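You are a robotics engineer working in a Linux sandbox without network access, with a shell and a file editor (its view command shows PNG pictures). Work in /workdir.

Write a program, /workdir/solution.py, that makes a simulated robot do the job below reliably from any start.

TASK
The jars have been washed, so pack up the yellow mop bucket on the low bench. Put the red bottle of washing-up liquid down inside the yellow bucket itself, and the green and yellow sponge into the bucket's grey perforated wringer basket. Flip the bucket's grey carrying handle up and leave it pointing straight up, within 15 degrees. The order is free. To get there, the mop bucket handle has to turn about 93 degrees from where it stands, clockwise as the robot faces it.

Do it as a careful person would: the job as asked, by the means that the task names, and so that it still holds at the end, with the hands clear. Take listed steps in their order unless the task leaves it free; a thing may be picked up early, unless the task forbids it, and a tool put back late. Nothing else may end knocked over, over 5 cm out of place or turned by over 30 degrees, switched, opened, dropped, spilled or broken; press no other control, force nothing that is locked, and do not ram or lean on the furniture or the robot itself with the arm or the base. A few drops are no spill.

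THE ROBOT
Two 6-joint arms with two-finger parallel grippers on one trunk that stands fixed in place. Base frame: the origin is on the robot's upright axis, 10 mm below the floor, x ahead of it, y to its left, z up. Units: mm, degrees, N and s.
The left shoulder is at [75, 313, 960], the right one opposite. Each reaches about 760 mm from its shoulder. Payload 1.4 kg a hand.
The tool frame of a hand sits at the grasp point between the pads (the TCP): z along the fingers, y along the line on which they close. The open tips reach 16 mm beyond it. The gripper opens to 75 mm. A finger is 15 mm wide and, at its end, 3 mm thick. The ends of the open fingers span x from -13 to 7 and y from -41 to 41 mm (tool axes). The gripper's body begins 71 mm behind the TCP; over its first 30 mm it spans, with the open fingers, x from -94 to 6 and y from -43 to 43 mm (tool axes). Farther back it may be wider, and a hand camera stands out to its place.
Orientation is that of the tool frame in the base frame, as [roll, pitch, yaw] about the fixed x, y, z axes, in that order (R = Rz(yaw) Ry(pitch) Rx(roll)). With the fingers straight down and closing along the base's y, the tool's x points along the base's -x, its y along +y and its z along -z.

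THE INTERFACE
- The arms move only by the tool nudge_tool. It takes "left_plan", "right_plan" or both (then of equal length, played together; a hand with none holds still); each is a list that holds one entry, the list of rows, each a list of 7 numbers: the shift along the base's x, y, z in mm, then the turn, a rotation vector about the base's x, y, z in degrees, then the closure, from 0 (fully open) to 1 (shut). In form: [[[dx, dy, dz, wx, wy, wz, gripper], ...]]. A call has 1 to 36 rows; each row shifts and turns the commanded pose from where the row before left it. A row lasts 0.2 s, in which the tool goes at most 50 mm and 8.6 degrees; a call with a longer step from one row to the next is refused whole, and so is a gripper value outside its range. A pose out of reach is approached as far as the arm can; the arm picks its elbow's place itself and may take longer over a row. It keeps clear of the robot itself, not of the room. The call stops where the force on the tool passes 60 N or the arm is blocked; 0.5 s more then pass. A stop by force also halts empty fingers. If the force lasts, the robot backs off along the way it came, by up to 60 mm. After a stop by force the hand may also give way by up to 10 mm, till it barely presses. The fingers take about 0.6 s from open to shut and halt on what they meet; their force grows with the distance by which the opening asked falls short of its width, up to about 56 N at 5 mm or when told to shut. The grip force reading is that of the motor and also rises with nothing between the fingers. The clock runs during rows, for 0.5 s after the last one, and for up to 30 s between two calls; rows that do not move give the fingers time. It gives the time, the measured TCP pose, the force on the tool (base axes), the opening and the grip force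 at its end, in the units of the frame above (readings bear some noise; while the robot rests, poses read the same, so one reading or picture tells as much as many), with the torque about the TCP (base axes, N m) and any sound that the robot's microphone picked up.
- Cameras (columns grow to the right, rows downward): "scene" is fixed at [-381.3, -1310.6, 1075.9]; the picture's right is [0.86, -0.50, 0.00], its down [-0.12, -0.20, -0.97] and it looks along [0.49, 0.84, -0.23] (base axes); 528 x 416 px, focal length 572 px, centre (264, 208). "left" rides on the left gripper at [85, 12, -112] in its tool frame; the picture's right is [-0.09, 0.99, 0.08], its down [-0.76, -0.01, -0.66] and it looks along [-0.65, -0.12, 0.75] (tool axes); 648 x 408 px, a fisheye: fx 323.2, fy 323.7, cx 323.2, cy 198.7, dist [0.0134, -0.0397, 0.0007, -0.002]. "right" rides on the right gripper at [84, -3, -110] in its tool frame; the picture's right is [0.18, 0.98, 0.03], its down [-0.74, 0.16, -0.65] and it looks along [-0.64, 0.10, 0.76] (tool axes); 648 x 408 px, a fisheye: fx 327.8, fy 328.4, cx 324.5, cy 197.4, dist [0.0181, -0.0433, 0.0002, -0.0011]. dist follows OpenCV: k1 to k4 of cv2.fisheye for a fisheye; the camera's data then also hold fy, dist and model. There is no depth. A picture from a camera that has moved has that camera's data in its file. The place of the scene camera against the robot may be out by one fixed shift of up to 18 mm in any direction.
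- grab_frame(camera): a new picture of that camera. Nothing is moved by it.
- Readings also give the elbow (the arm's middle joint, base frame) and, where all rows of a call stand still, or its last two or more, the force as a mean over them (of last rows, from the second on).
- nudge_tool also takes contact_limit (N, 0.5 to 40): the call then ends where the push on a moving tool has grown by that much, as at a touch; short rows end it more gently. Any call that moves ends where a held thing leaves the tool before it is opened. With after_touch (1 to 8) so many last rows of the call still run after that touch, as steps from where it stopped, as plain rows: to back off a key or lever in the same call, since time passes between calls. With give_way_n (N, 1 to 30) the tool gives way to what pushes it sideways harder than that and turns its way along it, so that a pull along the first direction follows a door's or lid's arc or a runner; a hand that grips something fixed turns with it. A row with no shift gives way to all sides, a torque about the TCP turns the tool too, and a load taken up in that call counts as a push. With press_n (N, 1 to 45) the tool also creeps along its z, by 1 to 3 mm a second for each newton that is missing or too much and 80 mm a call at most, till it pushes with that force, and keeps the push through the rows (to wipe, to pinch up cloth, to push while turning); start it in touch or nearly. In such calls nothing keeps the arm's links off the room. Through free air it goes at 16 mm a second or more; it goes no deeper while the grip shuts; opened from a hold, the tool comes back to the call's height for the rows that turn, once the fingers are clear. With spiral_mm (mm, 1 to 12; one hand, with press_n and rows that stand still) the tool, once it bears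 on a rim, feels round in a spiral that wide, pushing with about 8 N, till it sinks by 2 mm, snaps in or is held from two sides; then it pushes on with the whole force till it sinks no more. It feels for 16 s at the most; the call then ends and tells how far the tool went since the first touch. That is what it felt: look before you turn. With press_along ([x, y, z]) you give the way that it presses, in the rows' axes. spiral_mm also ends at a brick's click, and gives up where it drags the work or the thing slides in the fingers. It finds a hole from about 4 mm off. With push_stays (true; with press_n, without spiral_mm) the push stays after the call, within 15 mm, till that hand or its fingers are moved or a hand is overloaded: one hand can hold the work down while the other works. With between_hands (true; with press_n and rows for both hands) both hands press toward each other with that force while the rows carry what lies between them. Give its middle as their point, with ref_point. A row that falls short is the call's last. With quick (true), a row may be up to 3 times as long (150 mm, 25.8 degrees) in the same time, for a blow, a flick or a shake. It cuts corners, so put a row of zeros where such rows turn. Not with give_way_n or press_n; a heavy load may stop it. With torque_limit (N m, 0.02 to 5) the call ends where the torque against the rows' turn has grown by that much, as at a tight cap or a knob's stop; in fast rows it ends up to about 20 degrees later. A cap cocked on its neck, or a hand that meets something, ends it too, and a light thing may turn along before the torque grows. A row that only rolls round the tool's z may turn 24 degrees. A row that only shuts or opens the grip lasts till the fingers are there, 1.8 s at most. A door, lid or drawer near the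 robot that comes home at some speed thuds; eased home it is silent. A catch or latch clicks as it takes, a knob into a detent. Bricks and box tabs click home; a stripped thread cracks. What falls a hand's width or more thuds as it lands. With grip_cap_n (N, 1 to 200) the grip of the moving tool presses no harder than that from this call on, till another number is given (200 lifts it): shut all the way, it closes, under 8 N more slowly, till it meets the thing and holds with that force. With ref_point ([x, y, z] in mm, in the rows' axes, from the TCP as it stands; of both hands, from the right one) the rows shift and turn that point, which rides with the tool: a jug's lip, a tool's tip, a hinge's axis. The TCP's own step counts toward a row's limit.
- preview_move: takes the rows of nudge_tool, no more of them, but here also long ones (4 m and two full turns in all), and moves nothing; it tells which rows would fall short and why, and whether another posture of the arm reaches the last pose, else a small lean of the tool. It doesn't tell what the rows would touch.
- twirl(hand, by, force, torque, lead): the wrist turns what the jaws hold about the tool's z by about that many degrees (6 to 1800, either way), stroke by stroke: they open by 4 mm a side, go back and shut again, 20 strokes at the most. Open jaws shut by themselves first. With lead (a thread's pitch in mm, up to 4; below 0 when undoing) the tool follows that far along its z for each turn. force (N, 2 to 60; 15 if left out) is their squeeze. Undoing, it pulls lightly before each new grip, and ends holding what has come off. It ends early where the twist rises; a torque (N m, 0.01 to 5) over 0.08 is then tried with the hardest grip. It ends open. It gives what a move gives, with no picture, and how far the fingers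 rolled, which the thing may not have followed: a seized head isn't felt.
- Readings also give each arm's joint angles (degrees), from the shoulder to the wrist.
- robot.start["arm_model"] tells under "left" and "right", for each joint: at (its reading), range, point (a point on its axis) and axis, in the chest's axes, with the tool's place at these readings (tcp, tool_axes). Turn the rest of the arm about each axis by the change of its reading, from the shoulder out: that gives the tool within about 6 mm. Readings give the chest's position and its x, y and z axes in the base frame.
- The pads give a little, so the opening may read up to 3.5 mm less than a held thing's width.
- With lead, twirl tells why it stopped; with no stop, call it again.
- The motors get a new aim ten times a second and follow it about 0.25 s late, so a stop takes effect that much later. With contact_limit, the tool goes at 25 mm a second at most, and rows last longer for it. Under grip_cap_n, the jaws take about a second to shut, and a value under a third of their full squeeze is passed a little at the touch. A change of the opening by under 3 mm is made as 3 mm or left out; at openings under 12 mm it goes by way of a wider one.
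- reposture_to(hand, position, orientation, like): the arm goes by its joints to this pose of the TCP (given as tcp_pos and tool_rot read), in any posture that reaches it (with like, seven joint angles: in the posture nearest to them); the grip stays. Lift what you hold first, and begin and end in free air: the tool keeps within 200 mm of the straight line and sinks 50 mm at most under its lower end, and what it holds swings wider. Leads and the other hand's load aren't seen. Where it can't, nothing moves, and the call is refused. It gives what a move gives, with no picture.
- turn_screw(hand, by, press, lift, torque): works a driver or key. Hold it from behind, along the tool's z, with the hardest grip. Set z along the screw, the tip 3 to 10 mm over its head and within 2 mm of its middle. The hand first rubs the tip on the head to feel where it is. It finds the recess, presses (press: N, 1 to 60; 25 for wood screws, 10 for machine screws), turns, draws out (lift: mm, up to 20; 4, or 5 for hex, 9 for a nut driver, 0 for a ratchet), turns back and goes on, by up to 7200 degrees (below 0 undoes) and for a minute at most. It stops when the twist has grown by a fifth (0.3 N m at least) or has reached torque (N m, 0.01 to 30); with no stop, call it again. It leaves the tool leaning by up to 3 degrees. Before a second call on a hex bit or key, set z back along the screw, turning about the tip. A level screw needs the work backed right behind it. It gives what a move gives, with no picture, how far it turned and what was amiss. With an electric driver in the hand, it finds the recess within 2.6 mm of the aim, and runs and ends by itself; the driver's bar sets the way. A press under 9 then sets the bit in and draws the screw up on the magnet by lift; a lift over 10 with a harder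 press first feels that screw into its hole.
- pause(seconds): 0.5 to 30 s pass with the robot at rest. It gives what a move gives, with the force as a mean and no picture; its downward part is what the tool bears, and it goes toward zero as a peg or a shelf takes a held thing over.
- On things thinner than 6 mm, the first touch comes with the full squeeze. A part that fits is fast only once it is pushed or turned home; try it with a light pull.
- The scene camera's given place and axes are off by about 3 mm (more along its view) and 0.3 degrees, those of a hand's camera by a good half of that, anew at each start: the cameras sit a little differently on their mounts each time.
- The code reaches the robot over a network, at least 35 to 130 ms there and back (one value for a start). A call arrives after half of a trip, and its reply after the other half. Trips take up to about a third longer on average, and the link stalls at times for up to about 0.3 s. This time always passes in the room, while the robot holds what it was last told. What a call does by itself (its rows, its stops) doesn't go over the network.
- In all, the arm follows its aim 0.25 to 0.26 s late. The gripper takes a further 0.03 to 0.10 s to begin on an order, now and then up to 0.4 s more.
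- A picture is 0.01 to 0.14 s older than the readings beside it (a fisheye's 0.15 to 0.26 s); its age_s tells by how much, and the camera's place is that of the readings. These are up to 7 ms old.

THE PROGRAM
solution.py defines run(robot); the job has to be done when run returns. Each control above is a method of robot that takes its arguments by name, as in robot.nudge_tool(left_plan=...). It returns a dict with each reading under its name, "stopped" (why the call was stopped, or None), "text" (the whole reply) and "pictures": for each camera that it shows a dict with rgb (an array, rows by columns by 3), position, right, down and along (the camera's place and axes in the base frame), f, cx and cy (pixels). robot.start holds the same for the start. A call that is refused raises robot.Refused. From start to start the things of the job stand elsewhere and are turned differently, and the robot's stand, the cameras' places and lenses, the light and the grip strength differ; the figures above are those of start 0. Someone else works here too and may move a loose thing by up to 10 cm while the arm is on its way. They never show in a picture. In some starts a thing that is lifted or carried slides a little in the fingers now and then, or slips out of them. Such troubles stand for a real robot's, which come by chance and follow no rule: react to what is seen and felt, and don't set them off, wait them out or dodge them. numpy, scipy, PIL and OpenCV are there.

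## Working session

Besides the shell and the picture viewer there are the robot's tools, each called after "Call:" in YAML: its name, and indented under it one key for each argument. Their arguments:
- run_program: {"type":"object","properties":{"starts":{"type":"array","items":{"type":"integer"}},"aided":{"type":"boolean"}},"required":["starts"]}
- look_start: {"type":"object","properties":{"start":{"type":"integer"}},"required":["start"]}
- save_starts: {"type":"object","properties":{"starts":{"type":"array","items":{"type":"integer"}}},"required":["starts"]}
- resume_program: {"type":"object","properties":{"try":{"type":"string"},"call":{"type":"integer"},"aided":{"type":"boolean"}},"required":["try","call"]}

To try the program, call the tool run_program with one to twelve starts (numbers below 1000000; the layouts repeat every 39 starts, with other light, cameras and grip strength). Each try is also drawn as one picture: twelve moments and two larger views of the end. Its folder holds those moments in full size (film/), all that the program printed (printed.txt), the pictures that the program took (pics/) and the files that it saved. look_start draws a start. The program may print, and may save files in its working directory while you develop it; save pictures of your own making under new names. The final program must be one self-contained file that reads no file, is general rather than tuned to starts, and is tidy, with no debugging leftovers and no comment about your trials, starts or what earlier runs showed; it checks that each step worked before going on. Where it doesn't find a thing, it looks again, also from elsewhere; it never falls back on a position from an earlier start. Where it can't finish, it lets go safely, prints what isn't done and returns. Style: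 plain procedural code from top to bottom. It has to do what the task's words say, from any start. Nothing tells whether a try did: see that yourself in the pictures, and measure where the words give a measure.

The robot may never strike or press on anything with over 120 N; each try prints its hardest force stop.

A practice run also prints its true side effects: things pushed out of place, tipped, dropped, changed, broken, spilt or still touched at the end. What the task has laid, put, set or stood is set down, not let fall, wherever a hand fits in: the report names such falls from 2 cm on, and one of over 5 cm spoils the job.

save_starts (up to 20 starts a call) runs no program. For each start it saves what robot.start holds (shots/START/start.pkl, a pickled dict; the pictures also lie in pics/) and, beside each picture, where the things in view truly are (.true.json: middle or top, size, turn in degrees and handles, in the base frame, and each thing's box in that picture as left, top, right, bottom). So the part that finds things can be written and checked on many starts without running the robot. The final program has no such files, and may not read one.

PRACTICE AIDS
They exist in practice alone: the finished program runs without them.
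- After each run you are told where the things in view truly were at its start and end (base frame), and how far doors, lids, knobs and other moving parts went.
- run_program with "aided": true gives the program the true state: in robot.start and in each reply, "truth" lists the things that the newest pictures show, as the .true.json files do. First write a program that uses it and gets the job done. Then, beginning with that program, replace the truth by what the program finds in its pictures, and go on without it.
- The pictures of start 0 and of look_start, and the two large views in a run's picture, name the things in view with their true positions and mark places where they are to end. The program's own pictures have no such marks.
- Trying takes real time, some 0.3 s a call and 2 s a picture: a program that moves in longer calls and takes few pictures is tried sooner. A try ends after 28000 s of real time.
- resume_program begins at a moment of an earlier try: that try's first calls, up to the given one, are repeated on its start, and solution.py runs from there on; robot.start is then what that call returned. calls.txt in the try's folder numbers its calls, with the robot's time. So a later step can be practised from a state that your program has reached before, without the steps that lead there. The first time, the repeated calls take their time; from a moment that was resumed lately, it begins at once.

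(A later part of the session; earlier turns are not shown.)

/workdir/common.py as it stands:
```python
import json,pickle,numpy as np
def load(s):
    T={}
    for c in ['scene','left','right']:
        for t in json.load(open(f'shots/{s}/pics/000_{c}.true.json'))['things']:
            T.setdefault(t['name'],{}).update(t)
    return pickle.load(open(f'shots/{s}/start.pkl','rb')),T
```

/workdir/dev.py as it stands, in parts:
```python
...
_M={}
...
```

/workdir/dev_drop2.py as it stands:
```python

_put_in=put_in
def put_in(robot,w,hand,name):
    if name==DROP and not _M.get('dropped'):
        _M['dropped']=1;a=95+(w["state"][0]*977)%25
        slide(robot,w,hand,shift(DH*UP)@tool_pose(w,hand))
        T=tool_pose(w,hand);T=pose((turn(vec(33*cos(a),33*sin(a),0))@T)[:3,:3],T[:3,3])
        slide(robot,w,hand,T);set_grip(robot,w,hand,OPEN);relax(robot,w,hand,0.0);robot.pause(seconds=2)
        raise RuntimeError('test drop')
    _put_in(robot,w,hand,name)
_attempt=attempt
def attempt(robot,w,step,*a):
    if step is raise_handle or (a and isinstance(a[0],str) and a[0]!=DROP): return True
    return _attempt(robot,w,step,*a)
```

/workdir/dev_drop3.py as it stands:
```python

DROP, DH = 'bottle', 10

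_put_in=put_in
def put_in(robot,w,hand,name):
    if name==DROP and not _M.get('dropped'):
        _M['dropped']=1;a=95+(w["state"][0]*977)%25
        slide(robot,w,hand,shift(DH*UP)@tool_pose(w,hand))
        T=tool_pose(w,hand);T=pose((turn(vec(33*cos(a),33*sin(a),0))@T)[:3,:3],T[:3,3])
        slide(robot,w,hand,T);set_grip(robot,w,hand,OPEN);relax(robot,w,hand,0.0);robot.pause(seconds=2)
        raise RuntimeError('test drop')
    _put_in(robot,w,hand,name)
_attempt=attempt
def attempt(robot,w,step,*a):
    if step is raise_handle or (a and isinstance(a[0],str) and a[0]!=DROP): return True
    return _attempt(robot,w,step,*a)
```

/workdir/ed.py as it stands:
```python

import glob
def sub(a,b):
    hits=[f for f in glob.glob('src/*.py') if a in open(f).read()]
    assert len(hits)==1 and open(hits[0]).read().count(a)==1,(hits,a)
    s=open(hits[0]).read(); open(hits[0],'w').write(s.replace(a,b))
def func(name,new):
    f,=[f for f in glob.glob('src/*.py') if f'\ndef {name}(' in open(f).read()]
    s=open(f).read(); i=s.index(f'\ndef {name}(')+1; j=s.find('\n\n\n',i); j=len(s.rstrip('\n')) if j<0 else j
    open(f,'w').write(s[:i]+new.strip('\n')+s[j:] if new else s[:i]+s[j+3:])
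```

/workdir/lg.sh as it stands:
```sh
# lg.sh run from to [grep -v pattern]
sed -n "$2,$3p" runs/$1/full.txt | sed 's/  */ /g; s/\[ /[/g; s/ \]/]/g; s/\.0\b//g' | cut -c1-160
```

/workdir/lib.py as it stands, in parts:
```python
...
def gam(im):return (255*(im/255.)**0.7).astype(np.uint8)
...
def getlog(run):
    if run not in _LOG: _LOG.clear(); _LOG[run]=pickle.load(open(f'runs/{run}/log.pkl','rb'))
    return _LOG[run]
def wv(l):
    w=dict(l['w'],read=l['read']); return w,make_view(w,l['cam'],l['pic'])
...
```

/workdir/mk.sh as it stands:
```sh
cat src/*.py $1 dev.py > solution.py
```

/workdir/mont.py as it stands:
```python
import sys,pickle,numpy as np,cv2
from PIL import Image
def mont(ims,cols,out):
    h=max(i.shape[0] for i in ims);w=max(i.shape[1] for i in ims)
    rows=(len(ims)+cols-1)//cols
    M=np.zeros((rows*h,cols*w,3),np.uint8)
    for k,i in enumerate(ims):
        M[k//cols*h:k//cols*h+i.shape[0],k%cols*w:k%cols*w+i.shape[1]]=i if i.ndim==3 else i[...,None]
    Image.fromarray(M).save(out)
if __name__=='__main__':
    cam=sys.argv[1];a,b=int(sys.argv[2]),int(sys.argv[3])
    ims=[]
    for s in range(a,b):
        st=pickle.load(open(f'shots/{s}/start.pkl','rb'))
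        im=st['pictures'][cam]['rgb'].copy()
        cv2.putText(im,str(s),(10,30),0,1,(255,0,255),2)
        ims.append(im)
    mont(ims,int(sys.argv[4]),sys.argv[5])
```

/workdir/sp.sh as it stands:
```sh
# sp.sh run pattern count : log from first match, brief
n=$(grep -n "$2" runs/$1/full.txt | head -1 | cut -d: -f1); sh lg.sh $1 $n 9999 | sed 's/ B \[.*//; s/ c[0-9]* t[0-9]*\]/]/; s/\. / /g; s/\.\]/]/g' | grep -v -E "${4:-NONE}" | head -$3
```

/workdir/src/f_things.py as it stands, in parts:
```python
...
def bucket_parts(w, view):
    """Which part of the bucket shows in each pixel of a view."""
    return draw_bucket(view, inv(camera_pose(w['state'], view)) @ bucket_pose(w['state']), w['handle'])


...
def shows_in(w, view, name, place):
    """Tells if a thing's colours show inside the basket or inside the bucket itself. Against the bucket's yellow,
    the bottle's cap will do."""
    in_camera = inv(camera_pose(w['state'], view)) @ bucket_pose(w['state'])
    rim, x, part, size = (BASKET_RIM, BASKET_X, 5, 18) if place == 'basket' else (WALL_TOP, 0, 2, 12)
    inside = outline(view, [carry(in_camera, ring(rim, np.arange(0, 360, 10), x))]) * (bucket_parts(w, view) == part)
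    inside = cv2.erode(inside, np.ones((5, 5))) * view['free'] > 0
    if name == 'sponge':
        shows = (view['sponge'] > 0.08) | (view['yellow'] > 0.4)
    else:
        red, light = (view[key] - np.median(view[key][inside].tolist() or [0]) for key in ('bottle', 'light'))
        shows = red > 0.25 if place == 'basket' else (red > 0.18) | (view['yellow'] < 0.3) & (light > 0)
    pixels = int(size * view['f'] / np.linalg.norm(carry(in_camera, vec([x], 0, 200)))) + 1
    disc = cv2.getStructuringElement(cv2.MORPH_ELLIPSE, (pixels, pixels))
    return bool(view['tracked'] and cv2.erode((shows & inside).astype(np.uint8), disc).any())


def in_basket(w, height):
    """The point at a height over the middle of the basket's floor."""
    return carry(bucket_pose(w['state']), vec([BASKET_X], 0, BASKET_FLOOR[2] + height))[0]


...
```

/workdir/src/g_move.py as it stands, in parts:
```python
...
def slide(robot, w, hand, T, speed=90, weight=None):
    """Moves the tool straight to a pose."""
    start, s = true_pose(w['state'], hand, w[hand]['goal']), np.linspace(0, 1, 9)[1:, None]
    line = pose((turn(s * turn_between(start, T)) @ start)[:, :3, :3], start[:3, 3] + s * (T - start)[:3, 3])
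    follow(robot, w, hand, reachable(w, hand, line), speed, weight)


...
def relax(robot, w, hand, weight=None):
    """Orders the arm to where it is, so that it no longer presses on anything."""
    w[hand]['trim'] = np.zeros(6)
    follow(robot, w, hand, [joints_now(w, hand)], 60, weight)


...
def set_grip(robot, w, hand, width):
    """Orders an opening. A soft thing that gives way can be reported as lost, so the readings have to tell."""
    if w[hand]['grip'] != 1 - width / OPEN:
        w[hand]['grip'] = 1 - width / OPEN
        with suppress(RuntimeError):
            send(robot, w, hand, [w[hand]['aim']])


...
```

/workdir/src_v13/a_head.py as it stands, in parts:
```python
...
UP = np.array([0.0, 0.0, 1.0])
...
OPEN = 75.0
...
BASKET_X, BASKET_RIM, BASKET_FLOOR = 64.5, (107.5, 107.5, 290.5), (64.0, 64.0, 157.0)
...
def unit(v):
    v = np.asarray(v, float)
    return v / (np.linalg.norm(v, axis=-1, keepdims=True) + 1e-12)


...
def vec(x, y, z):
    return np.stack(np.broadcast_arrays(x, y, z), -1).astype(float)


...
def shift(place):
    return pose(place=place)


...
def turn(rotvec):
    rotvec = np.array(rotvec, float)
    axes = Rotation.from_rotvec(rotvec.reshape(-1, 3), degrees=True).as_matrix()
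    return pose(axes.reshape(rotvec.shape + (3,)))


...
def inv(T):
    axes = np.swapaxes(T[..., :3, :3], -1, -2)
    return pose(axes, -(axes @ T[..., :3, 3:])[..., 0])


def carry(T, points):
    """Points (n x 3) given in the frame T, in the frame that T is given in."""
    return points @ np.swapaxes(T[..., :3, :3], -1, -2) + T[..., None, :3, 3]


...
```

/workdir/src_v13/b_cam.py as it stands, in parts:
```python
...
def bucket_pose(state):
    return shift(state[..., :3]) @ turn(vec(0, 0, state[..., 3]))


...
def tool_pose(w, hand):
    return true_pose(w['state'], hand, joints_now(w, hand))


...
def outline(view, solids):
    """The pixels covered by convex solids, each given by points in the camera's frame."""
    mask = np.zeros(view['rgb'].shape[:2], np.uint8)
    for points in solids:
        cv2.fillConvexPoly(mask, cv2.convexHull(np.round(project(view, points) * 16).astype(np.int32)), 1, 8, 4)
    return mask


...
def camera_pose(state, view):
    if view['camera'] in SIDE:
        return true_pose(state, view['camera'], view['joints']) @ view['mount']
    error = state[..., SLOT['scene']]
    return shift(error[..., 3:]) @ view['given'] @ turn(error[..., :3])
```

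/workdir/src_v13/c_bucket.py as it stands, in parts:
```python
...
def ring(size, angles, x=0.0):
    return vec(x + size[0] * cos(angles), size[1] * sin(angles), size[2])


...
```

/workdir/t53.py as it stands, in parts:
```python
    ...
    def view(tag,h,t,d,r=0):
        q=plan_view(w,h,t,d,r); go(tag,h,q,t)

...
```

```bash
cd /workdir && sh sp.sh 094_start20 "test drop" 16 "spot bottle .* None"; echo; sh sp.sh 094_start3 "test drop" 24 "mv|fl "; cat src/*.py > solution.py; rm -rf src_v14; cp -r src src_v14; python3 -m pyflakes solution.py 2>&1 | head
```

```text
Mishap: test drop
[20] packed bottle False [-38.6 205.3 27.5] 90
[22] spot bottle left [-87.5 -1.8 0.5] dyaw 1 tilt 90/90 0.91
[23] spot bottle left [0.5 4.9 0.6] dyaw 0 tilt 90/90 0.87
[24] spot bottle left [20.1 5.3 0.6] dyaw -1 tilt 90/90 0.88
[24] standup left 3549 [104 6 -88 -10 0] 630
[24] push left [-119 253 28] 2 [-24.8 28.3 -18.2 0 0]
[24] standup left 711 [143 2 -95 -0 0] 590
[24] push left [-87 132 28] 2 [-15.8 34.8 -34.5 0 -0.1]
[24] standup left 2152 [219 -39 -95 -14 0] 615
[24] push left [-119 253 28] 2 [-24.8 28.3 -18.2 0 0]
[26] mv push l lag [-0.6 -0.6 0] w 0 44
[26] mv push l lag [-1.2 -0.3 -0.9] w 0 43.3
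[26] mv push l lag [-1.3 -0.1 -0.6] w 0 43.8
[26] mv push l lag [-1.1 -0.1 -1.2] w 0 43.9
[26] mv push l lag [0.1 16.2 -5.7] w 0 43.8

Mishap: test drop
[19] packed bottle False [-62.2 -212.7 114.2] 0
[21] spot bottle left [-0.4 3.9 0.7] dyaw 1 tilt 0/0 0.74
[21] plan bottle left [0 2.5] q [1 74 95 -20 86 -10] held [39 0 73]
[21] plan bottle left [0 0] q [2 75 89 -10 91 -2] held [31 0 76]
[21] push left [drag] 0 [-0 0 0 0]
[21] push right [drag] 0 [0 -0 -0 0]
[21] push left [-185 14 120] 542 [9.7 55.6 -79.4 13.7 0]
[21] push right [-185 14 120] 1244 [15.2 58 -79.8 2.8 0.1]
[22] push right [drag] 0 [-0 -0 0 0]
[24] settle r lag [-2.3 -2.3 -3.9] w 75 0.1 0
[25] grip drag r lag [3.1 2 -0.4] w 42.5 55.6
[26] grip drag r lag [-0.3 3.9 -1.4] w 75 0
drawn [-29.5 -5.2 -0] [-28.2 -1.7 0] 195
[31] spot bottle left [1.1 3.6 1.1] dyaw 0 tilt 0/0 0.8
[31] plan bottle left [0 0] q [3 76 88 -8 97 12] held [30 0 74]
[32] refit bottle [2.4 -1 0.1] 0.96 was [1.1 3.6 1.1] dyaw 0 tilt 0/0
[33] refit bottle [2.1 -1.9 -1.7] 0.96 was [3.5 2.6 1.2] dyaw 0 tilt 0/0
[34] grip take_hold l lag [-0.1 0.4 -0.6] w 33.5 55.6
[35] slid 2 l lag [-1.3 -0.7 1] w 33.4 55.3
[35] place 0 [-107.3 -15.6 36.2 0 -0.2 0.2] l lag [-1.3 -0.7 1] w 33.4 55.3 W 7.8 [5.6 -0.1 -0.8] dyaw 0 tilt 0/1
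[38] slid 0 l lag [1.2 -0.9 0.1] w 33.4 55.1
[41] slid -1 l lag [0.9 -0.7 1.1] w 33.4 54.9
[44] slid 1 l lag [0.1 -1.1 -0.7] w 33.3 55
python3.13: No module named pyflakes
```

```bash
cd /workdir && grep -l "swivel" runs/*/full.txt | grep -v -E "09[0-9]_" | tail -12; ls dev_*.py
```

```text
runs/033_start14/full.txt
runs/035_start35/full.txt
runs/056_start2040/full.txt
runs/056_start7813/full.txt
runs/058_start2049/full.txt
dev_basket.py
dev_drop.py
dev_drop2.py
dev_drop3.py
dev_lift.py
dev_map.py
dev_resume.py
```

```bash
cd /workdir && cat dev_drop.py; ls runs/056_start2040 runs/035_start35; grep -h "Mishap" runs/056_start2040/full.txt runs/058_start2049/full.txt runs/035_start35/full.txt; cat > dev_drop4.py <<'EOF'

_put_in=put_in
def put_in(robot,w,hand,name):
    if name=='bottle' and not _M.get('dropped'):
        _M['dropped']=1
        foot=w['bottle'][:3,3]-112*UP;T=w['bottle']@inv(w['held']);d=unit(vec(-0.35,1,0))
        slide(robot,w,hand,shift(foot+20*UP-30*d)@turn(32*np.cross(UP,d))@shift(-foot)@T,40)
        set_grip(robot,w,hand,OPEN);relax(robot,w,hand,0.0);slide(robot,w,hand,shift(80*UP)@tool_pose(w,hand));robot.pause(seconds=2)
        raise RuntimeError('test drop')
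    _put_in(robot,w,hand,name)
_attempt=attempt
def attempt(robot,w,step,*a):
    if step is raise_handle or (a and isinstance(a[0],str) and a[0]!='bottle'): return True
    return _attempt(robot,w,step,*a)
EOF
sh mk.sh dev_drop4.py
```

```text
_put_in=put_in
def put_in(robot,w,hand,name):
    if name==DROP and not _M.get('dropped'):
        _M['dropped']=1;a=240+(w['state'][0]*977)%110
        slide(robot,w,hand,shift(DH*UP)@tool_pose(w,hand))
        T=tool_pose(w,hand);T=pose((turn(vec(33*cos(a),33*sin(a),0))@T)[:3,:3],T[:3,3])
        slide(robot,w,hand,T);set_grip(robot,w,hand,OPEN);relax(robot,w,hand,0.0);robot.pause(seconds=2)
        raise RuntimeError('test drop')
    _put_in(robot,w,hand,name)
_attempt=attempt
def attempt(robot,w,step,*a):
    if step is raise_handle or (a and isinstance(a[0],str) and a[0]!=DROP): return True
    return _attempt(robot,w,step,*a)
runs/035_start35:
calls.pkl
calls.txt
film.png
full.txt
log.pkl
printed.txt
solution.py

runs/056_start2040:
calls.pkl
calls.txt
film.png
full.txt
printed.txt
solution.py
Mishap: test drop
Mishap: test drop
Mishap: the place for the bottle is out of reach
```

Call:
run_program:
  starts: [14,35,20]
  aided: true

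```text
start 14: the program ran to its end; ended at 423 s after 157 calls; force stops 0; side effects: washing up liquid was dropped, not set down; washing-up liquid was let fall 8 cm into its place; picture: runs/095_start14/film.png
truly, at the start (base frame, mm): washing-up liquid middle [605.0, 348.0, 501.0], turned -124.0 degrees; mop bucket top [637.0, 45.0, 393.0], turned -175.0 degrees; sponge middle [556.0, -199.0, 405.0]; mop bucket top [482.0, 32.0, 546.0], turned -175.0 degrees; mop bucket handle middle [539.0, 130.0, 630.0], turned to 93.0 degrees (shut 93.0, open -93.0)
truly, at the end (base frame, mm): washing-up liquid middle [613.0, 444.0, 414.0], turned -167.0 degrees; mop bucket top [613.0, 40.0, 393.0], turned -176.0 degrees; sponge middle [556.0, -199.0, 405.0]; mop bucket top [459.0, 30.0, 546.0], turned -176.0 degrees; mop bucket handle middle [517.0, 127.0, 630.0], turned to 93.0 degrees (shut 93.0, open -93.0); jar lid middle [570.0, -505.0, 806.0], turned -83.0 degrees
truly, parts that move: mop bucket handle turns from 93 (shut) to -93 (open) degrees: 93 at the start, 93 to 93 on the way, 93 at the end
Mishap: stopped in row 11 (left hand): the held thing left the tool; the commanded pose is
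Mishap: test drop
Mishap: there is no room for a push
Mishap: there is no room for a push
Mishap: there is no room for a push
Mishap: there is no room for a push
Mishap: there is no room for a push
Not done: putting the bottle in, setting the bottle down without letting it fall.

start 35: the program ran to its end; ended at 595 s after 199 calls; force stops 0; side effects: washing up liquid on the floor; picture: runs/095_start35/film.png
truly, at the start (base frame, mm): washing-up liquid middle [478.0, 335.0, 499.0], turned -55.0 degrees; mop bucket top [554.0, -18.0, 391.0], turned 89.0 degrees; sponge middle [447.0, -293.0, 403.0]; mop bucket top [556.0, 137.0, 544.0], turned 89.0 degrees; mop bucket handle middle [648.0, 71.0, 628.0], turned to 93.0 degrees (shut 93.0, open -93.0)
truly, at the end (base frame, mm): washing-up liquid middle [710.0, 521.0, 29.0], turned 140.0 degrees; sponge middle [447.0, -293.0, 403.0]; mop bucket top [556.0, 137.0, 544.0], turned 89.0 degrees; mop bucket handle middle [648.0, 71.0, 628.0], turned to 93.0 degrees (shut 93.0, open -93.0); jar lid middle [587.0, -606.0, 804.0], turned -131.0 degrees
truly, parts that move: mop bucket handle turns from 93 (shut) to -93 (open) degrees: 93 at the start, 93 to 93 on the way, 93 at the end
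! 40 heard: thud
Mishap: test drop
Mishap: the bottle is not to be seen on the bench
Mishap: the bottle is not to be seen on the bench
Mishap: the bottle is not to be seen on the bench
Mishap: the bottle is not to be seen on the bench
Mishap: the bottle is not to be seen on the bench
Not done: putting the bottle in, setting the bottle down without letting it fall.

start 20: the program ran to its end; ended at 230 s after 110 calls; force stops 0; side effects: none; picture: runs/095_start20/film.png
truly, at the start (base frame, mm): washing-up liquid middle [529.0, 232.0, 487.0], turned -93.0 degrees; sponge middle [412.0, -291.0, 391.0]; mop bucket top [634.0, -14.0, 532.0], turned -12.0 degrees; mop bucket handle middle [552.0, -91.0, 616.0], turned to 93.0 degrees (shut 93.0, open -93.0)
truly, at the end (base frame, mm): washing-up liquid middle [470.0, 34.0, 491.0], turned -104.0 degrees; sponge middle [412.0, -291.0, 391.0]; mop bucket top [634.0, -14.0, 532.0], turned -12.0 degrees; mop bucket handle middle [552.0, -91.0, 616.0], turned to 93.0 degrees (shut 93.0, open -93.0); jar lid middle [502.0, -590.0, 792.0], turned -64.0 degrees
truly, parts that move: mop bucket handle turns from 93 (shut) to -93 (open) degrees: 93 at the start, 93 to 93 on the way, 93 at the end
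Mishap: test drop
Done: the bucket is packed and its handle is up.
```

```bash
cd /workdir && grep -B5 -A3 "held thing left" runs/095_start14/full.txt | sed 's/ B \[.*//' | cut -c1-140; for r in runs/*_start14 runs/*_start25; do echo $r $(grep -c -E "left the tool|slipped" $r/printed.txt); done | tr '\n' ';'; echo; sh sp.sh 095_start20 "test drop" 24 "mv |fl "; echo;  sh sp.sh 095_start14 "test drop" 12 "mv |fl "
```

```text
[21 c52 t158]   mv pick_up l lag [-0.3  0.3 -0.7] w 75.0 0.1 
[22 c53 t158] refit bottle [ 3.9 -2.1 -0.9] 0.97 was [-1.4  2.7 -1.8] dyaw 3 tilt 0/0
[22 c54 t159]   mv pick_up l lag [1.5 1.2 1.1] w 75.0 0.1 
[22 c55 t162]   mv take_hold l lag [-0.8 -0.1  0.1] w 75.0 0.1 
[23 c57 t164] grip take_hold l lag [2.6 0.1 1.6] w 29.8 52.3
Mishap: stopped in row 11 (left hand): the held thing left the tool; the commanded pose is now the measured one
[26 c65 t178] spot bottle left [1.  6.7 1.8] dyaw 3 tilt 0/0 0.78
[26 c65 t178] plan bottle left [0. 0.] q [ 10.  87.  54.   7. 110.  34.] held [42.  0. 73.]
[27 c67 t185] refit bottle [ 0.9 -2.4 -3.7] 0.96 was [1.  6.7 1.8] dyaw 3 tilt 0/0
runs/022_start14 0;runs/026_start14 0;runs/027_start14 0;runs/028_start14 0;runs/031_start14 0;runs/033_start14 3;runs/095_start14 1;runs/022_start25 0;runs/091_start25 1;runs/092_start25 0;runs/093_start25 1;
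Mishap: test drop
[20] packed bottle False [-109.6 250 114.9] 0
[22] spot bottle left [-0.6 4.1 0.2] dyaw 1 tilt 0/0 0.11
[23] spot bottle left [-2.1 3.6 0.2] dyaw -2 tilt 0/0 0.27
[23] plan bottle left [0 0] q [-6 82 69 27 97 78] held [6 0 81]
[24] refit bottle [3.7 1.4 4.2] 0.98 was [-2.1 3.6 0.2] dyaw -2 tilt 0/0
[25] refit bottle [0.1 0.1 -0.7] 0.98 was [1.6 5 4.4] dyaw -2 tilt 0/0
[26] grip take_hold l lag [0.8 -0.6 -0.9] w 30 56.8
[27] slid -2 l lag [0.3 -0.4 0.8] w 30 57.5
[27] place 0 [-111.6 13.1 -59.3 0 -0 -0] l lag [0.3 -0.4 0.8] w 30 57.5 W 8 [3 5.4 7.4] dyaw -2 tilt 0/1
[31] slid 0 l lag [-0.2 -1.3 -3.4] w 30 57.2
[34] slid 1 l lag [0.7 -1.2 1] w 30 57.3
[37] slid -1 l lag [0.8 -0.9 1.5] w 30 57
[40] grip set_down l lag [-0.2 -0.3 -0.3] w 44 0.1
[43] packed bottle True [-109 11.3 118.6] 0
Done: the bucket is packed and its handle is up.

Mishap: test drop
[34] packed bottle False [-152.1 -389.3 24.6] 90
[36] spot bottle left [0.6 7.2 3.7] dyaw 1 tilt 90/90 0.94
[37] spot bottle left [-9.9 5.9 3.7] dyaw -13 tilt 90/90 0.85
[37] standup left 525 [137 9 -93 -1 0] 593
[37] push left [-70 -317 28] 96 [12.8 47.3 -82.4 0 0]
[37] standup left 48 [163 -0 -56 -0 0] 519
[37] push left [-195 -305 28] 169 [13.8 48.1 -83.6 0 -0]
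[37] standup left 3197 [152 -0 -95 0 0] 644
[37] push left [-70 -317 28] 96 [12.8 47.3 -82.4 0 0]
Mishap: there is no room for a push
[40] spot bottle left [1.6 3.6 3.6] dyaw -1 tilt 90/90 0.96
```

```bash
cd /workdir && grep -n -E "^DROP|^DH|DROP ?=|a=[0-9]+\+" runs/056_start2040/solution.py runs/058_start2049/solution.py runs/035_start35/solution.py | cut -c1-160
```

```text
runs/056_start2040/solution.py:1734:DROP='bottle';DH=-30
runs/056_start2040/solution.py:1739:        _M['dropped']=1;a=115+(w["state"][0]*977)%45
runs/058_start2049/solution.py:1745:DROP='bottle';DH=-30
runs/058_start2049/solution.py:1750:        _M['dropped']=1;a=95+(w["state"][0]*977)%25
runs/035_start35/solution.py:1581:DROP,DH='bottle',0
runs/035_start35/solution.py:1586:        _M['dropped']=1;a=240+(w['state'][0]*977)%110
```

```bash
cd /workdir && (echo; echo "DROP, DH = 'bottle', -30"; sed 's/a=95+(w\["state"\]\[0\]\*977)%25/a=125/' dev_drop2.py) > dev_drop3.py && grep -n "a=125" dev_drop3.py && sh mk.sh dev_drop3.py
```

```text
7:        _M['dropped']=1;a=125
```

Call:
run_program:
  starts: [2040,2049]
  aided: true

```text
start 2040: the program ran to its end; ended at 317 s after 134 calls; force stops 0; side effects: washing up liquid on the floor; picture: runs/096_start2040/film.png
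truly, at the start (base frame, mm): washing-up liquid middle [342.0, 364.0, 495.0], turned 151.0 degrees; sponge middle [396.0, -144.0, 399.0]; mop bucket top [479.0, 94.0, 540.0], turned 179.0 degrees; mop bucket handle middle [545.0, 186.0, 624.0], turned to 93.0 degrees (shut 93.0, open -93.0)
truly, at the end (base frame, mm): washing-up liquid middle [222.0, 914.0, 25.0], turned 63.0 degrees; sponge middle [396.0, -144.0, 399.0]; mop bucket top [478.0, 72.0, 540.0], turned -176.0 degrees; mop bucket handle middle [535.0, 169.0, 624.0], turned to 93.0 degrees (shut 93.0, open -93.0); jar lid middle [510.0, -564.0, 800.0], turned -40.0 degrees
truly, parts that move: mop bucket handle turns from 93 (shut) to -93 (open) degrees: 93 at the start, 93 to 93 on the way, 93 at the end
! 63 heard: thud, thud
Mishap: test drop
Mishap: the bottle lies in the basket with no cap to take it by
Mishap: the bottle lies in the basket with no cap to take it by
Mishap: the bottle lies in the basket with no cap to take it by
Mishap: the bottle lies in the basket with no cap to take it by
Mishap: the bottle lies in the basket with no cap to take it by
Not done: putting the bottle in, setting the bottle down without letting it fall.

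start 2049: the program ran to its end; ended at 236 s after 97 calls; force stops 0; side effects: none; picture: runs/096_start2049/film.png
truly, at the start (base frame, mm): washing-up liquid middle [397.0, 406.0, 499.0], turned 65.0 degrees; mop bucket top [431.0, 176.0, 390.0], turned -16.0 degrees; sponge middle [558.0, -81.0, 403.0]; mop bucket top [580.0, 133.0, 543.0], turned -16.0 degrees; mop bucket handle middle [492.0, 62.0, 628.0], turned to 93.0 degrees (shut 93.0, open -93.0); mop bucket middle [518.0, 151.0, 531.0], turned -16.0 degrees
truly, at the end (base frame, mm): washing-up liquid middle [361.0, 401.0, 499.0], turned 63.0 degrees; mop bucket top [431.0, 176.0, 390.0], turned -16.0 degrees; sponge middle [558.0, -81.0, 403.0]; mop bucket top [580.0, 133.0, 543.0], turned -16.0 degrees; mop bucket handle middle [492.0, 62.0, 628.0], turned to 93.0 degrees (shut 93.0, open -93.0); jar lid middle [528.0, -507.0, 803.0], turned -107.0 degrees
truly, parts that move: mop bucket handle turns from 93 (shut) to -93 (open) degrees: 93 at the start, 93 to 93 on the way, 93 at the end
Mishap: test drop
Mishap: the bottle lies in the basket with no cap to take it by
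Mishap: the bottle lies in the basket with no cap to take it by
Mishap: the bottle lies in the basket with no cap to take it by
Mishap: the bottle lies in the basket with no cap to take it by
Mishap: the bottle lies in the basket with no cap to take it by
Not done: putting the bottle in, setting the bottle down without letting it fall.
```

```bash
cd /workdir && export OMP_NUM_THREADS=1 OPENBLAS_NUM_THREADS=1 && cat > t118.py <<'EOF'
from lib import *
rows=[]
for run in ('096_start2040','096_start2049'):
    L=getlog(run);i=[j for j,l in enumerate(L) if 'find_bottle_in_basket' in l['tag']][0]
    w=wv(L[i+1])[0];v=wv(L[i])[1]
    in_camera = inv(camera_pose(w['state'], v)) @ bucket_pose(w['state'])
    inside = outline(v, [carry(in_camera, ring(BASKET_RIM, np.arange(0, 360, 10), BASKET_X))]) * (bucket_parts(w, v) == 5)
    inside = cv2.erode(inside, np.ones((5, 5))) * v['free'] > 0
    m=np.median(v['bottle'][inside]);print(m)
    rows.append(np.hstack([gam(v['rgb']),np.dstack([(v['bottle']-m>.25)*255,inside*120,(v['yellow']>.3)*200]).astype(np.uint8)]))
cv2.imwrite('v_cmp.png',np.vstack(rows)[...,::-1])
EOF
python3 t118.py; grep -h inbasket runs/096_*/full.txt | cut -c1-70 | sed -n '1p;6p'
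```

```text
-0.36365673
-0.3635457
[30 c77 t177] inbasket -44.0 [-80.  80.   9. -13.   3.  72.] [ 151.2 -
[21 c50 t126] inbasket -117.0 [-80.  79.   1.  -7. -18.  28.] [ 122.  
```

View /workdir/v_cmp.png

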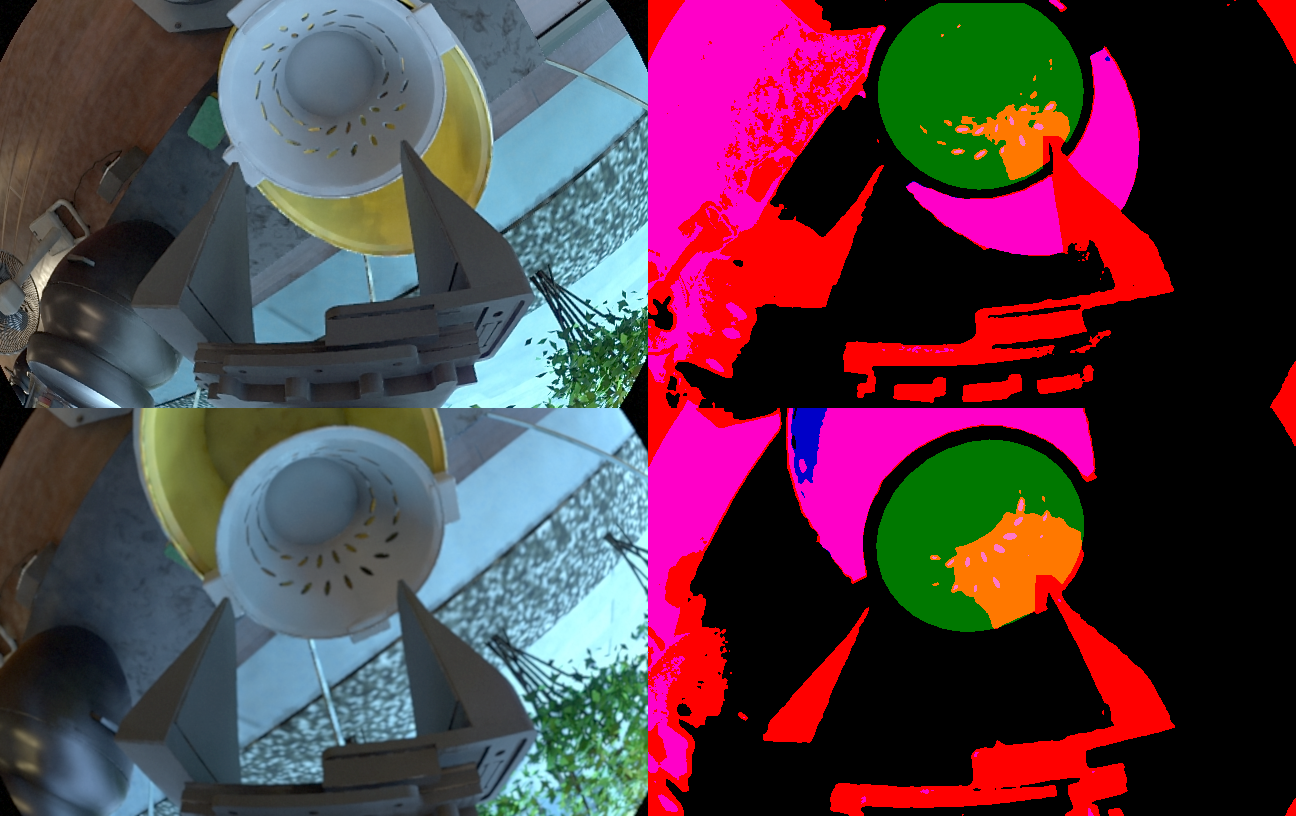

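```bash
cd /workdir && export OMP_NUM_THREADS=1 OPENBLAS_NUM_THREADS=1 && python3 - <<'EOF'
from ed import *
sub("""    else:
        red, light = (view[key] - np.median(view[key][inside].tolist() or [0]) for key in ('bottle', 'light'))
        shows = red > 0.25 if place == 'basket' else (red > 0.18) | (view['yellow'] < 0.3) & (light > 0)
""","""    elif place == 'basket':
        shows = (view['bottle'] > 0.3) & (view['yellow'] < 0.3)
    else:
        red, light = (view[key] - np.median(view[key][inside].tolist() or [0]) for key in ('bottle', 'light'))
        shows = (red > 0.18) | (view['yellow'] < 0.3) & (light > 0)
""")
EOF
ls runs/*/log.pkl | wc -l; df -h . | tail -1
cat > t119.py <<'EOF'
from lib import *
import collections
runs=sorted(p.split('/')[1] for p in glob.glob('runs/*/log.pkl'))[int(sys.argv[1])::2][::-1]
cnt=collections.Counter();t0=time.time()
for run in runs:
    if time.time()-t0>480: print('cut at',run);break
    L=getlog(run)
    for i,l in enumerate(L[:-1]):
        if not l['tag'].endswith(('is_packed/inspect','find_bottle_in_basket/inspect')) or l['cam']=='scene': continue
        v=wv(l)[1];w=dict(L[i+1]['w'],read=l['read']);v['tracked']=True
        t=l['truth'].get('washing-up liquid')
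        inb=bool(t) and np.linalg.norm(t['centre']-in_basket(w,100))<70
        s=shows_in(w,v,'bottle','basket');cnt[inb,s]+=1
        if inb!=s: print(run,i,l['tag'],inb,s)
print(cnt)
EOF
(timeout 570 python3 t119.py 0 > o1.txt 2>&1 & timeout 570 python3 t119.py 1 > o2.txt 2>&1; wait); tail -15 o1.txt o2.txt 2>/dev/null || (tail -n 15 o1.txt; tail -n 15 o2.txt)
```

```text
107
/dev/vda        252G   11G   71G  14% /
092_start7 48 c110 find_bottle_in_basket/inspect False True
092_start7 85 c159 find_bottle_in_basket/inspect False True
092_start7 122 c208 find_bottle_in_basket/inspect False True
092_start7 159 c257 find_bottle_in_basket/inspect False True
Counter({(np.False_, False): 101, (np.True_, True): 49, (np.False_, True): 4})
Counter({(np.False_, False): 106, (np.True_, True): 72})
```

```bash
cd /workdir && sed -i 's/vec(-0.35,1,0)/vec(-0.7,0.7,0)/; s/foot+20\*UP-30\*d/foot+24*UP-10*d/; s/turn(32\*/turn(48*/' dev_drop4.py && sh mk.sh dev_drop4.py
```

```text
(no output)
```

Call:
run_program:
  starts: [20,3]
  aided: true

```text
start 20: the program ran to its end; ended at 325 s after 154 calls; force stops 0; side effects: none; picture: runs/097_start20/film.png
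truly, at the start (base frame, mm): washing-up liquid middle [529.0, 232.0, 487.0], turned -93.0 degrees; sponge middle [412.0, -291.0, 391.0]; mop bucket top [634.0, -14.0, 532.0], turned -12.0 degrees; mop bucket handle middle [552.0, -91.0, 616.0], turned to 93.0 degrees (shut 93.0, open -93.0)
truly, at the end (base frame, mm): washing-up liquid middle [470.0, 27.0, 491.0], turned 92.0 degrees; sponge middle [412.0, -291.0, 391.0]; mop bucket top [634.0, -14.0, 532.0], turned -12.0 degrees; mop bucket handle middle [552.0, -91.0, 616.0], turned to 93.0 degrees (shut 93.0, open -93.0); jar lid middle [502.0, -590.0, 792.0], turned -64.0 degrees
truly, parts that move: mop bucket handle turns from 93 (shut) to -93 (open) degrees: 93 at the start, 93 to 93 on the way, 93 at the end
! 44 left hand out of reach, approached as far as the arm can: row 1 (row 1: joint 4 at it
Mishap: test drop
Done: the bucket is packed and its handle is up.

start 3: the program ran to its end; ended at 347 s after 152 calls; force stops 0; side effects: none; picture: runs/097_start3/film.png
truly, at the start (base frame, mm): washing-up liquid middle [523.0, 327.0, 494.0], turned -39.0 degrees; mop bucket top [608.0, 108.0, 385.0], turned -165.0 degrees; sponge middle [491.0, -197.0, 398.0]; mop bucket top [458.0, 68.0, 538.0], turned -165.0 degrees; mop bucket handle middle [497.0, 175.0, 623.0], turned to 93.0 degrees (shut 93.0, open -93.0)
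truly, at the end (base frame, mm): washing-up liquid middle [632.0, 128.0, 498.0], turned -62.0 degrees; mop bucket top [608.0, 108.0, 385.0], turned -165.0 degrees; sponge middle [491.0, -197.0, 398.0]; mop bucket top [458.0, 68.0, 538.0], turned -165.0 degrees; mop bucket handle middle [497.0, 175.0, 623.0], turned to 93.0 degrees (shut 93.0, open -93.0); jar lid middle [469.0, -541.0, 798.0], turned -83.0 degrees
truly, parts that move: mop bucket handle turns from 93 (shut) to -93 (open) degrees: 93 at the start, 93 to 93 on the way, 93 at the end
Mishap: test drop
Done: the bucket is packed and its handle is up.
```

```bash
cd /workdir && grep -h -E "standup|swivel" runs/097_start*/full.txt | cut -c1-120; cat src/*.py > solution.py; rm -rf src_v14; cp -r src src_v14; grep -n -i -E "truth|pickle|open\(" solution.py
```

```text
[25 c66 t171] standup left 0 [176.   0. -37.   0.   0.] 387
[27 c77 t199] swivel [  5.  -25.5   5. ] 0.34 [-9.4  3.3 -0.9] dyaw -3 tilt 45/46
[23 c62 t181] standup left 0 [181.  -0. -37.  -0.   0.] 319
[25 c74 t211] swivel [  5.  -28.8   5. ] -0.0 [-9.2 -1.  -6.7] dyaw -5 tilt 49/53
```

Call:
run_program:
  starts: [7908,7909,7910,7911,7912,7913,7914,7915,7916,7917,7918,7919]

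```text
start 7908: the program ran to its end; ended at 487 s after 209 calls; force stops 0; side effects: none; picture: runs/098_start7908/film.png
truly, at the start (base frame, mm): washing-up liquid middle [460.0, 301.0, 488.0], turned -36.0 degrees; sponge middle [387.0, -304.0, 392.0]; mop bucket top [512.0, -55.0, 532.0], turned -151.0 degrees; mop bucket handle middle [524.0, 58.0, 617.0], turned to 93.0 degrees (shut 93.0, open -93.0)
truly, at the end (base frame, mm): washing-up liquid middle [638.0, 21.0, 492.0], turned -41.0 degrees; sponge middle [491.0, -52.0, 549.0]; mop bucket top [496.0, -54.0, 532.0], turned -154.0 degrees; mop bucket handle middle [554.0, -25.0, 714.0], turned to 0.1 degrees (shut 93.0, open -93.0); jar lid middle [527.0, -585.0, 792.0], turned -131.0 degrees
truly, parts that move: mop bucket handle turns from 93 (shut) to -93 (open) degrees: 93 at the start, 0.1 to 93 on the way, 0.1 at the end
Done: the bucket is packed and its handle is up.

start 7909: the program ran to its end; ended at 499 s after 204 calls; force stops 0; side effects: none; picture: runs/098_start7909/film.png
truly, at the start (base frame, mm): washing-up liquid middle [431.0, 313.0, 503.0], turned -49.0 degrees; sponge middle [461.0, -146.0, 407.0]; mop bucket top [610.0, 108.0, 548.0], turned 9.0 degrees; mop bucket handle middle [561.0, 6.0, 632.0], turned to 93.0 degrees (shut 93.0, open -93.0)
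truly, at the end (base frame, mm): washing-up liquid middle [451.0, 95.0, 507.0], turned -28.0 degrees; sponge middle [604.0, 106.0, 564.0]; mop bucket top [609.0, 109.0, 548.0], turned 7.0 degrees; mop bucket handle middle [545.0, 98.0, 730.0], turned to 2.2 degrees (shut 93.0, open -93.0); jar lid middle [577.0, -506.0, 808.0], turned -141.0 degrees
truly, parts that move: mop bucket handle turns from 93 (shut) to -93 (open) degrees: 93 at the start, 2.2 to 93 on the way, 2.2 at the end
Done: the bucket is packed and its handle is up.

start 7910: the program ran to its end; ended at 298 s after 153 calls; force stops 0; side effects: sponge was let fall 3 cm into its place; picture: runs/098_start7910/film.png
truly, at the start (base frame, mm): washing-up liquid middle [611.0, 265.0, 500.0], turned 139.0 degrees; sponge middle [385.0, -214.0, 404.0]; mop bucket handle middle [568.0, -46.0, 629.0], turned to 93.0 degrees (shut 93.0, open -93.0)
truly, at the end (base frame, mm): washing-up liquid middle [489.0, 48.0, 504.0], turned 155.0 degrees; sponge middle [649.0, 38.0, 561.0]; mop bucket top [645.0, 33.0, 545.0], turned -9.0 degrees; mop bucket handle middle [581.0, 42.0, 727.0], turned to 0.6 degrees (shut 93.0, open -93.0); jar lid middle [466.0, -570.0, 805.0], turned -104.0 degrees
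truly, parts that move: mop bucket handle turns from 93 (shut) to -93 (open) degrees: 93 at the start, 0.6 to 93 on the way, 0.6 at the end
Done: the bucket is packed and its handle is up.

start 7911: the program ran to its end; ended at 410 s after 187 calls; force stops 0; side effects: none; picture: runs/098_start7911/film.png
truly, at the start (base frame, mm): washing-up liquid middle [442.0, 402.0, 501.0], turned 98.0 degrees; sponge middle [456.0, -275.0, 405.0]; mop bucket top [616.0, 29.0, 546.0], turned -86.0 degrees; mop bucket handle middle [519.0, 87.0, 630.0], turned to 93.0 degrees (shut 93.0, open -93.0)
truly, at the end (base frame, mm): washing-up liquid middle [604.0, 181.0, 505.0], turned 81.0 degrees; sponge middle [635.0, 9.0, 562.0]; mop bucket top [629.0, 14.0, 546.0], turned -81.0 degrees; mop bucket handle middle [612.0, 77.0, 727.0], turned to 3.5 degrees (shut 93.0, open -93.0); jar lid middle [507.0, -556.0, 806.0], turned -48.0 degrees
truly, parts that move: mop bucket handle turns from 93 (shut) to -93 (open) degrees: 93 at the start, 3.5 to 93 on the way, 3.5 at the end
Done: the bucket is packed and its handle is up.

start 7912: the program ran to its end; ended at 445 s after 204 calls; force stops 0; side effects: none; picture: runs/098_start7912/film.png
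truly, at the start (base frame, mm): washing-up liquid middle [365.0, 397.0, 502.0], turned -98.0 degrees; mop bucket top [530.0, -11.0, 394.0], turned 74.0 degrees; sponge middle [472.0, -170.0, 406.0]; mop bucket top [571.0, 138.0, 547.0], turned 74.0 degrees; mop bucket handle middle [643.0, 51.0, 631.0], turned to 93.0 degrees (shut 93.0, open -93.0)
truly, at the end (base frame, mm): washing-up liquid middle [533.0, -46.0, 506.0], turned -142.0 degrees; mop bucket top [534.0, -23.0, 394.0], turned 82.0 degrees; sponge middle [565.0, 127.0, 563.0]; mop bucket top [556.0, 131.0, 547.0], turned 82.0 degrees; mop bucket handle middle [550.0, 66.0, 729.0], turned to 1.6 degrees (shut 93.0, open -93.0); jar lid middle [499.0, -450.0, 807.0], turned -83.0 degrees
truly, parts that move: mop bucket handle turns from 93 (shut) to -93 (open) degrees: 93 at the start, 1.6 to 93 on the way, 1.6 at the end
Done: the bucket is packed and its handle is up.

start 7913: the program ran to its end; ended at 290 s after 141 calls; force stops 0; side effects: none; picture: runs/098_start7913/film.png
truly, at the start (base frame, mm): washing-up liquid middle [478.0, 335.0, 499.0], turned -55.0 degrees; mop bucket top [554.0, -18.0, 391.0], turned 89.0 degrees; sponge middle [447.0, -293.0, 403.0]; mop bucket top [556.0, 137.0, 544.0], turned 89.0 degrees; mop bucket handle middle [648.0, 71.0, 628.0], turned to 93.0 degrees (shut 93.0, open -93.0)
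truly, at the end (base frame, mm): washing-up liquid middle [541.0, -24.0, 503.0], turned -37.0 degrees; sponge middle [558.0, 140.0, 560.0]; mop bucket top [556.0, 137.0, 544.0], turned 89.0 degrees; mop bucket handle middle [554.0, 72.0, 726.0], turned to -0.5 degrees (shut 93.0, open -93.0); jar lid middle [587.0, -606.0, 804.0], turned -131.0 degrees
truly, parts that move: mop bucket handle turns from 93 (shut) to -93 (open) degrees: 93 at the start, -0.5 to 93 on the way, -0.5 at the end
Done: the bucket is packed and its handle is up.

start 7914: the program ran to its end; ended at 323 s after 155 calls; force stops 0; side effects: none; picture: runs/098_start7914/film.png
truly, at the start (base frame, mm): washing-up liquid middle [398.0, 289.0, 488.0], turned -96.0 degrees; mop bucket top [606.0, 91.0, 379.0], turned -158.0 degrees; sponge middle [502.0, -172.0, 392.0]; mop bucket top [462.0, 33.0, 532.0], turned -158.0 degrees; mop bucket handle middle [487.0, 144.0, 617.0], turned to 93.0 degrees (shut 93.0, open -93.0)
truly, at the end (base frame, mm): washing-up liquid middle [601.0, 122.0, 492.0], turned -38.0 degrees; mop bucket top [606.0, 91.0, 379.0], turned -158.0 degrees; sponge middle [457.0, 36.0, 549.0]; mop bucket top [462.0, 33.0, 532.0], turned -158.0 degrees; mop bucket handle middle [520.0, 62.0, 714.0], turned to 3.0 degrees (shut 93.0, open -93.0); jar lid middle [590.0, -459.0, 792.0], turned -117.0 degrees
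truly, parts that move: mop bucket handle turns from 93 (shut) to -93 (open) degrees: 93 at the start, 3 to 93 on the way, 3 at the end
Mishap: the bottle has slid down in the fingers
Done: the bucket is packed and its handle is up.

start 7915: the program ran to its end; ended at 306 s after 146 calls; force stops 0; side effects: sponge was let fall 3 cm into its place; picture: runs/098_start7915/film.png
truly, at the start (base frame, mm): washing-up liquid middle [437.0, 335.0, 486.0], turned -76.0 degrees; sponge middle [463.0, -241.0, 389.0]; mop bucket top [620.0, 10.0, 530.0], turned -80.0 degrees; mop bucket handle middle [518.0, 59.0, 614.0], turned to 93.0 degrees (shut 93.0, open -93.0)
truly, at the end (base frame, mm): washing-up liquid middle [582.0, 169.0, 490.0], turned -87.0 degrees; sponge middle [620.0, 14.0, 546.0]; mop bucket top [619.0, 10.0, 530.0], turned -81.0 degrees; mop bucket handle middle [606.0, 73.0, 712.0], turned to 1.7 degrees (shut 93.0, open -93.0); jar lid middle [471.0, -554.0, 790.0], turned -111.0 degrees
truly, parts that move: mop bucket handle turns from 93 (shut) to -93 (open) degrees: 93 at the start, 1.7 to 93 on the way, 1.7 at the end
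Done: the bucket is packed and its handle is up.

start 7916: the program ran to its end; ended at 429 s after 201 calls; force stops 0; side effects: none; picture: runs/098_start7916/film.png
truly, at the start (base frame, mm): washing-up liquid middle [592.0, 350.0, 486.0], turned 26.0 degrees; sponge middle [443.0, -197.0, 389.0]; mop bucket handle middle [589.0, -61.0, 614.0], turned to 93.0 degrees (shut 93.0, open -93.0)
truly, at the end (base frame, mm): washing-up liquid middle [467.0, 22.0, 490.0], turned 16.0 degrees; sponge middle [629.0, 54.0, 546.0]; mop bucket handle middle [568.0, 35.0, 712.0], turned to 0.7 degrees (shut 93.0, open -93.0); jar lid middle [458.0, -531.0, 790.0], turned -68.0 degrees
truly, parts that move: mop bucket handle turns from 93 (shut) to -93 (open) degrees: 93 at the start, 0.7 to 93 on the way, 0.7 at the end
Mishap: stopped in row 5 (left hand): the held thing left the tool; the commanded pose is now the measured one
Done: the bucket is packed and its handle is up.

start 7917: the program ran to its end; ended at 543 s after 216 calls; force stops 0; side effects: sponge was let fall 3 cm into its place; picture: runs/098_start7917/film.png
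truly, at the start (base frame, mm): washing-up liquid middle [571.0, 323.0, 505.0], turned 63.0 degrees; mop bucket top [722.0, 27.0, 397.0], turned 164.0 degrees; sponge middle [573.0, -179.0, 409.0]; mop bucket top [573.0, 71.0, 550.0], turned 164.0 degrees; mop bucket handle middle [661.0, 142.0, 634.0], turned to 93.0 degrees (shut 93.0, open -93.0)
truly, at the end (base frame, mm): washing-up liquid middle [740.0, 15.0, 509.0], turned 82.0 degrees; sponge middle [569.0, 66.0, 566.0]; mop bucket top [573.0, 66.0, 550.0], turned 163.0 degrees; mop bucket handle middle [635.0, 46.0, 731.0], turned to -0.8 degrees (shut 93.0, open -93.0); jar lid middle [512.0, -636.0, 810.0], turned -102.0 degrees
truly, parts that move: mop bucket handle turns from 93 (shut) to -93 (open) degrees: 93 at the start, -0.8 to 93 on the way, -0.8 at the end
Done: the bucket is packed and its handle is up.

start 7918: the program ran to its end; ended at 518 s after 219 calls; force stops 0; side effects: none; picture: runs/098_start7918/film.png
truly, at the start (base frame, mm): washing-up liquid middle [491.0, 268.0, 489.0], turned -114.0 degrees; mop bucket top [663.0, 34.0, 381.0], turned -178.0 degrees; sponge middle [371.0, -186.0, 393.0]; mop bucket top [508.0, 29.0, 534.0], turned -178.0 degrees; mop bucket handle middle [570.0, 124.0, 618.0], turned to 93.0 degrees (shut 93.0, open -93.0)
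truly, at the end (base frame, mm): washing-up liquid middle [686.0, 18.0, 493.0], turned -99.0 degrees; mop bucket top [669.0, 21.0, 381.0], turned 176.0 degrees; sponge middle [513.0, 26.0, 550.0]; mop bucket top [514.0, 31.0, 534.0], turned 176.0 degrees; mop bucket handle middle [579.0, 25.0, 715.0], turned to -1.2 degrees (shut 93.0, open -93.0); jar lid middle [532.0, -499.0, 794.0], turned -104.0 degrees
truly, parts that move: mop bucket handle turns from 93 (shut) to -93 (open) degrees: 93 at the start, -1.2 to 93 on the way, -1.2 at the end
Mishap: a pose is out of reach
Done: the bucket is packed and its handle is up.

start 7919: the program ran to its end; ended at 421 s after 186 calls; force stops 0; side effects: sponge was let fall 3 cm into its place; picture: runs/098_start7919/film.png
truly, at the start (base frame, mm): washing-up liquid middle [579.0, 343.0, 493.0], turned -93.0 degrees; sponge middle [392.0, -195.0, 397.0]; mop bucket top [621.0, 111.0, 537.0], turned 0.0 degrees; mop bucket handle middle [557.0, 18.0, 622.0], turned to 93.0 degrees (shut 93.0, open -93.0)
truly, at the end (base frame, mm): washing-up liquid middle [446.0, 117.0, 497.0], turned -85.0 degrees; mop bucket top [454.0, 117.0, 384.0], turned -4.0 degrees; sponge middle [603.0, 112.0, 554.0]; mop bucket top [609.0, 107.0, 537.0], turned -4.0 degrees; mop bucket handle middle [544.0, 113.0, 719.0], turned to -1.0 degrees (shut 93.0, open -93.0); jar lid middle [475.0, -542.0, 797.0], turned -88.0 degrees
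truly, parts that move: mop bucket handle turns from 93 (shut) to -93 (open) degrees: 93 at the start, -1 to 93 on the way, -1 at the end
Done: the bucket is packed and its handle is up.
```

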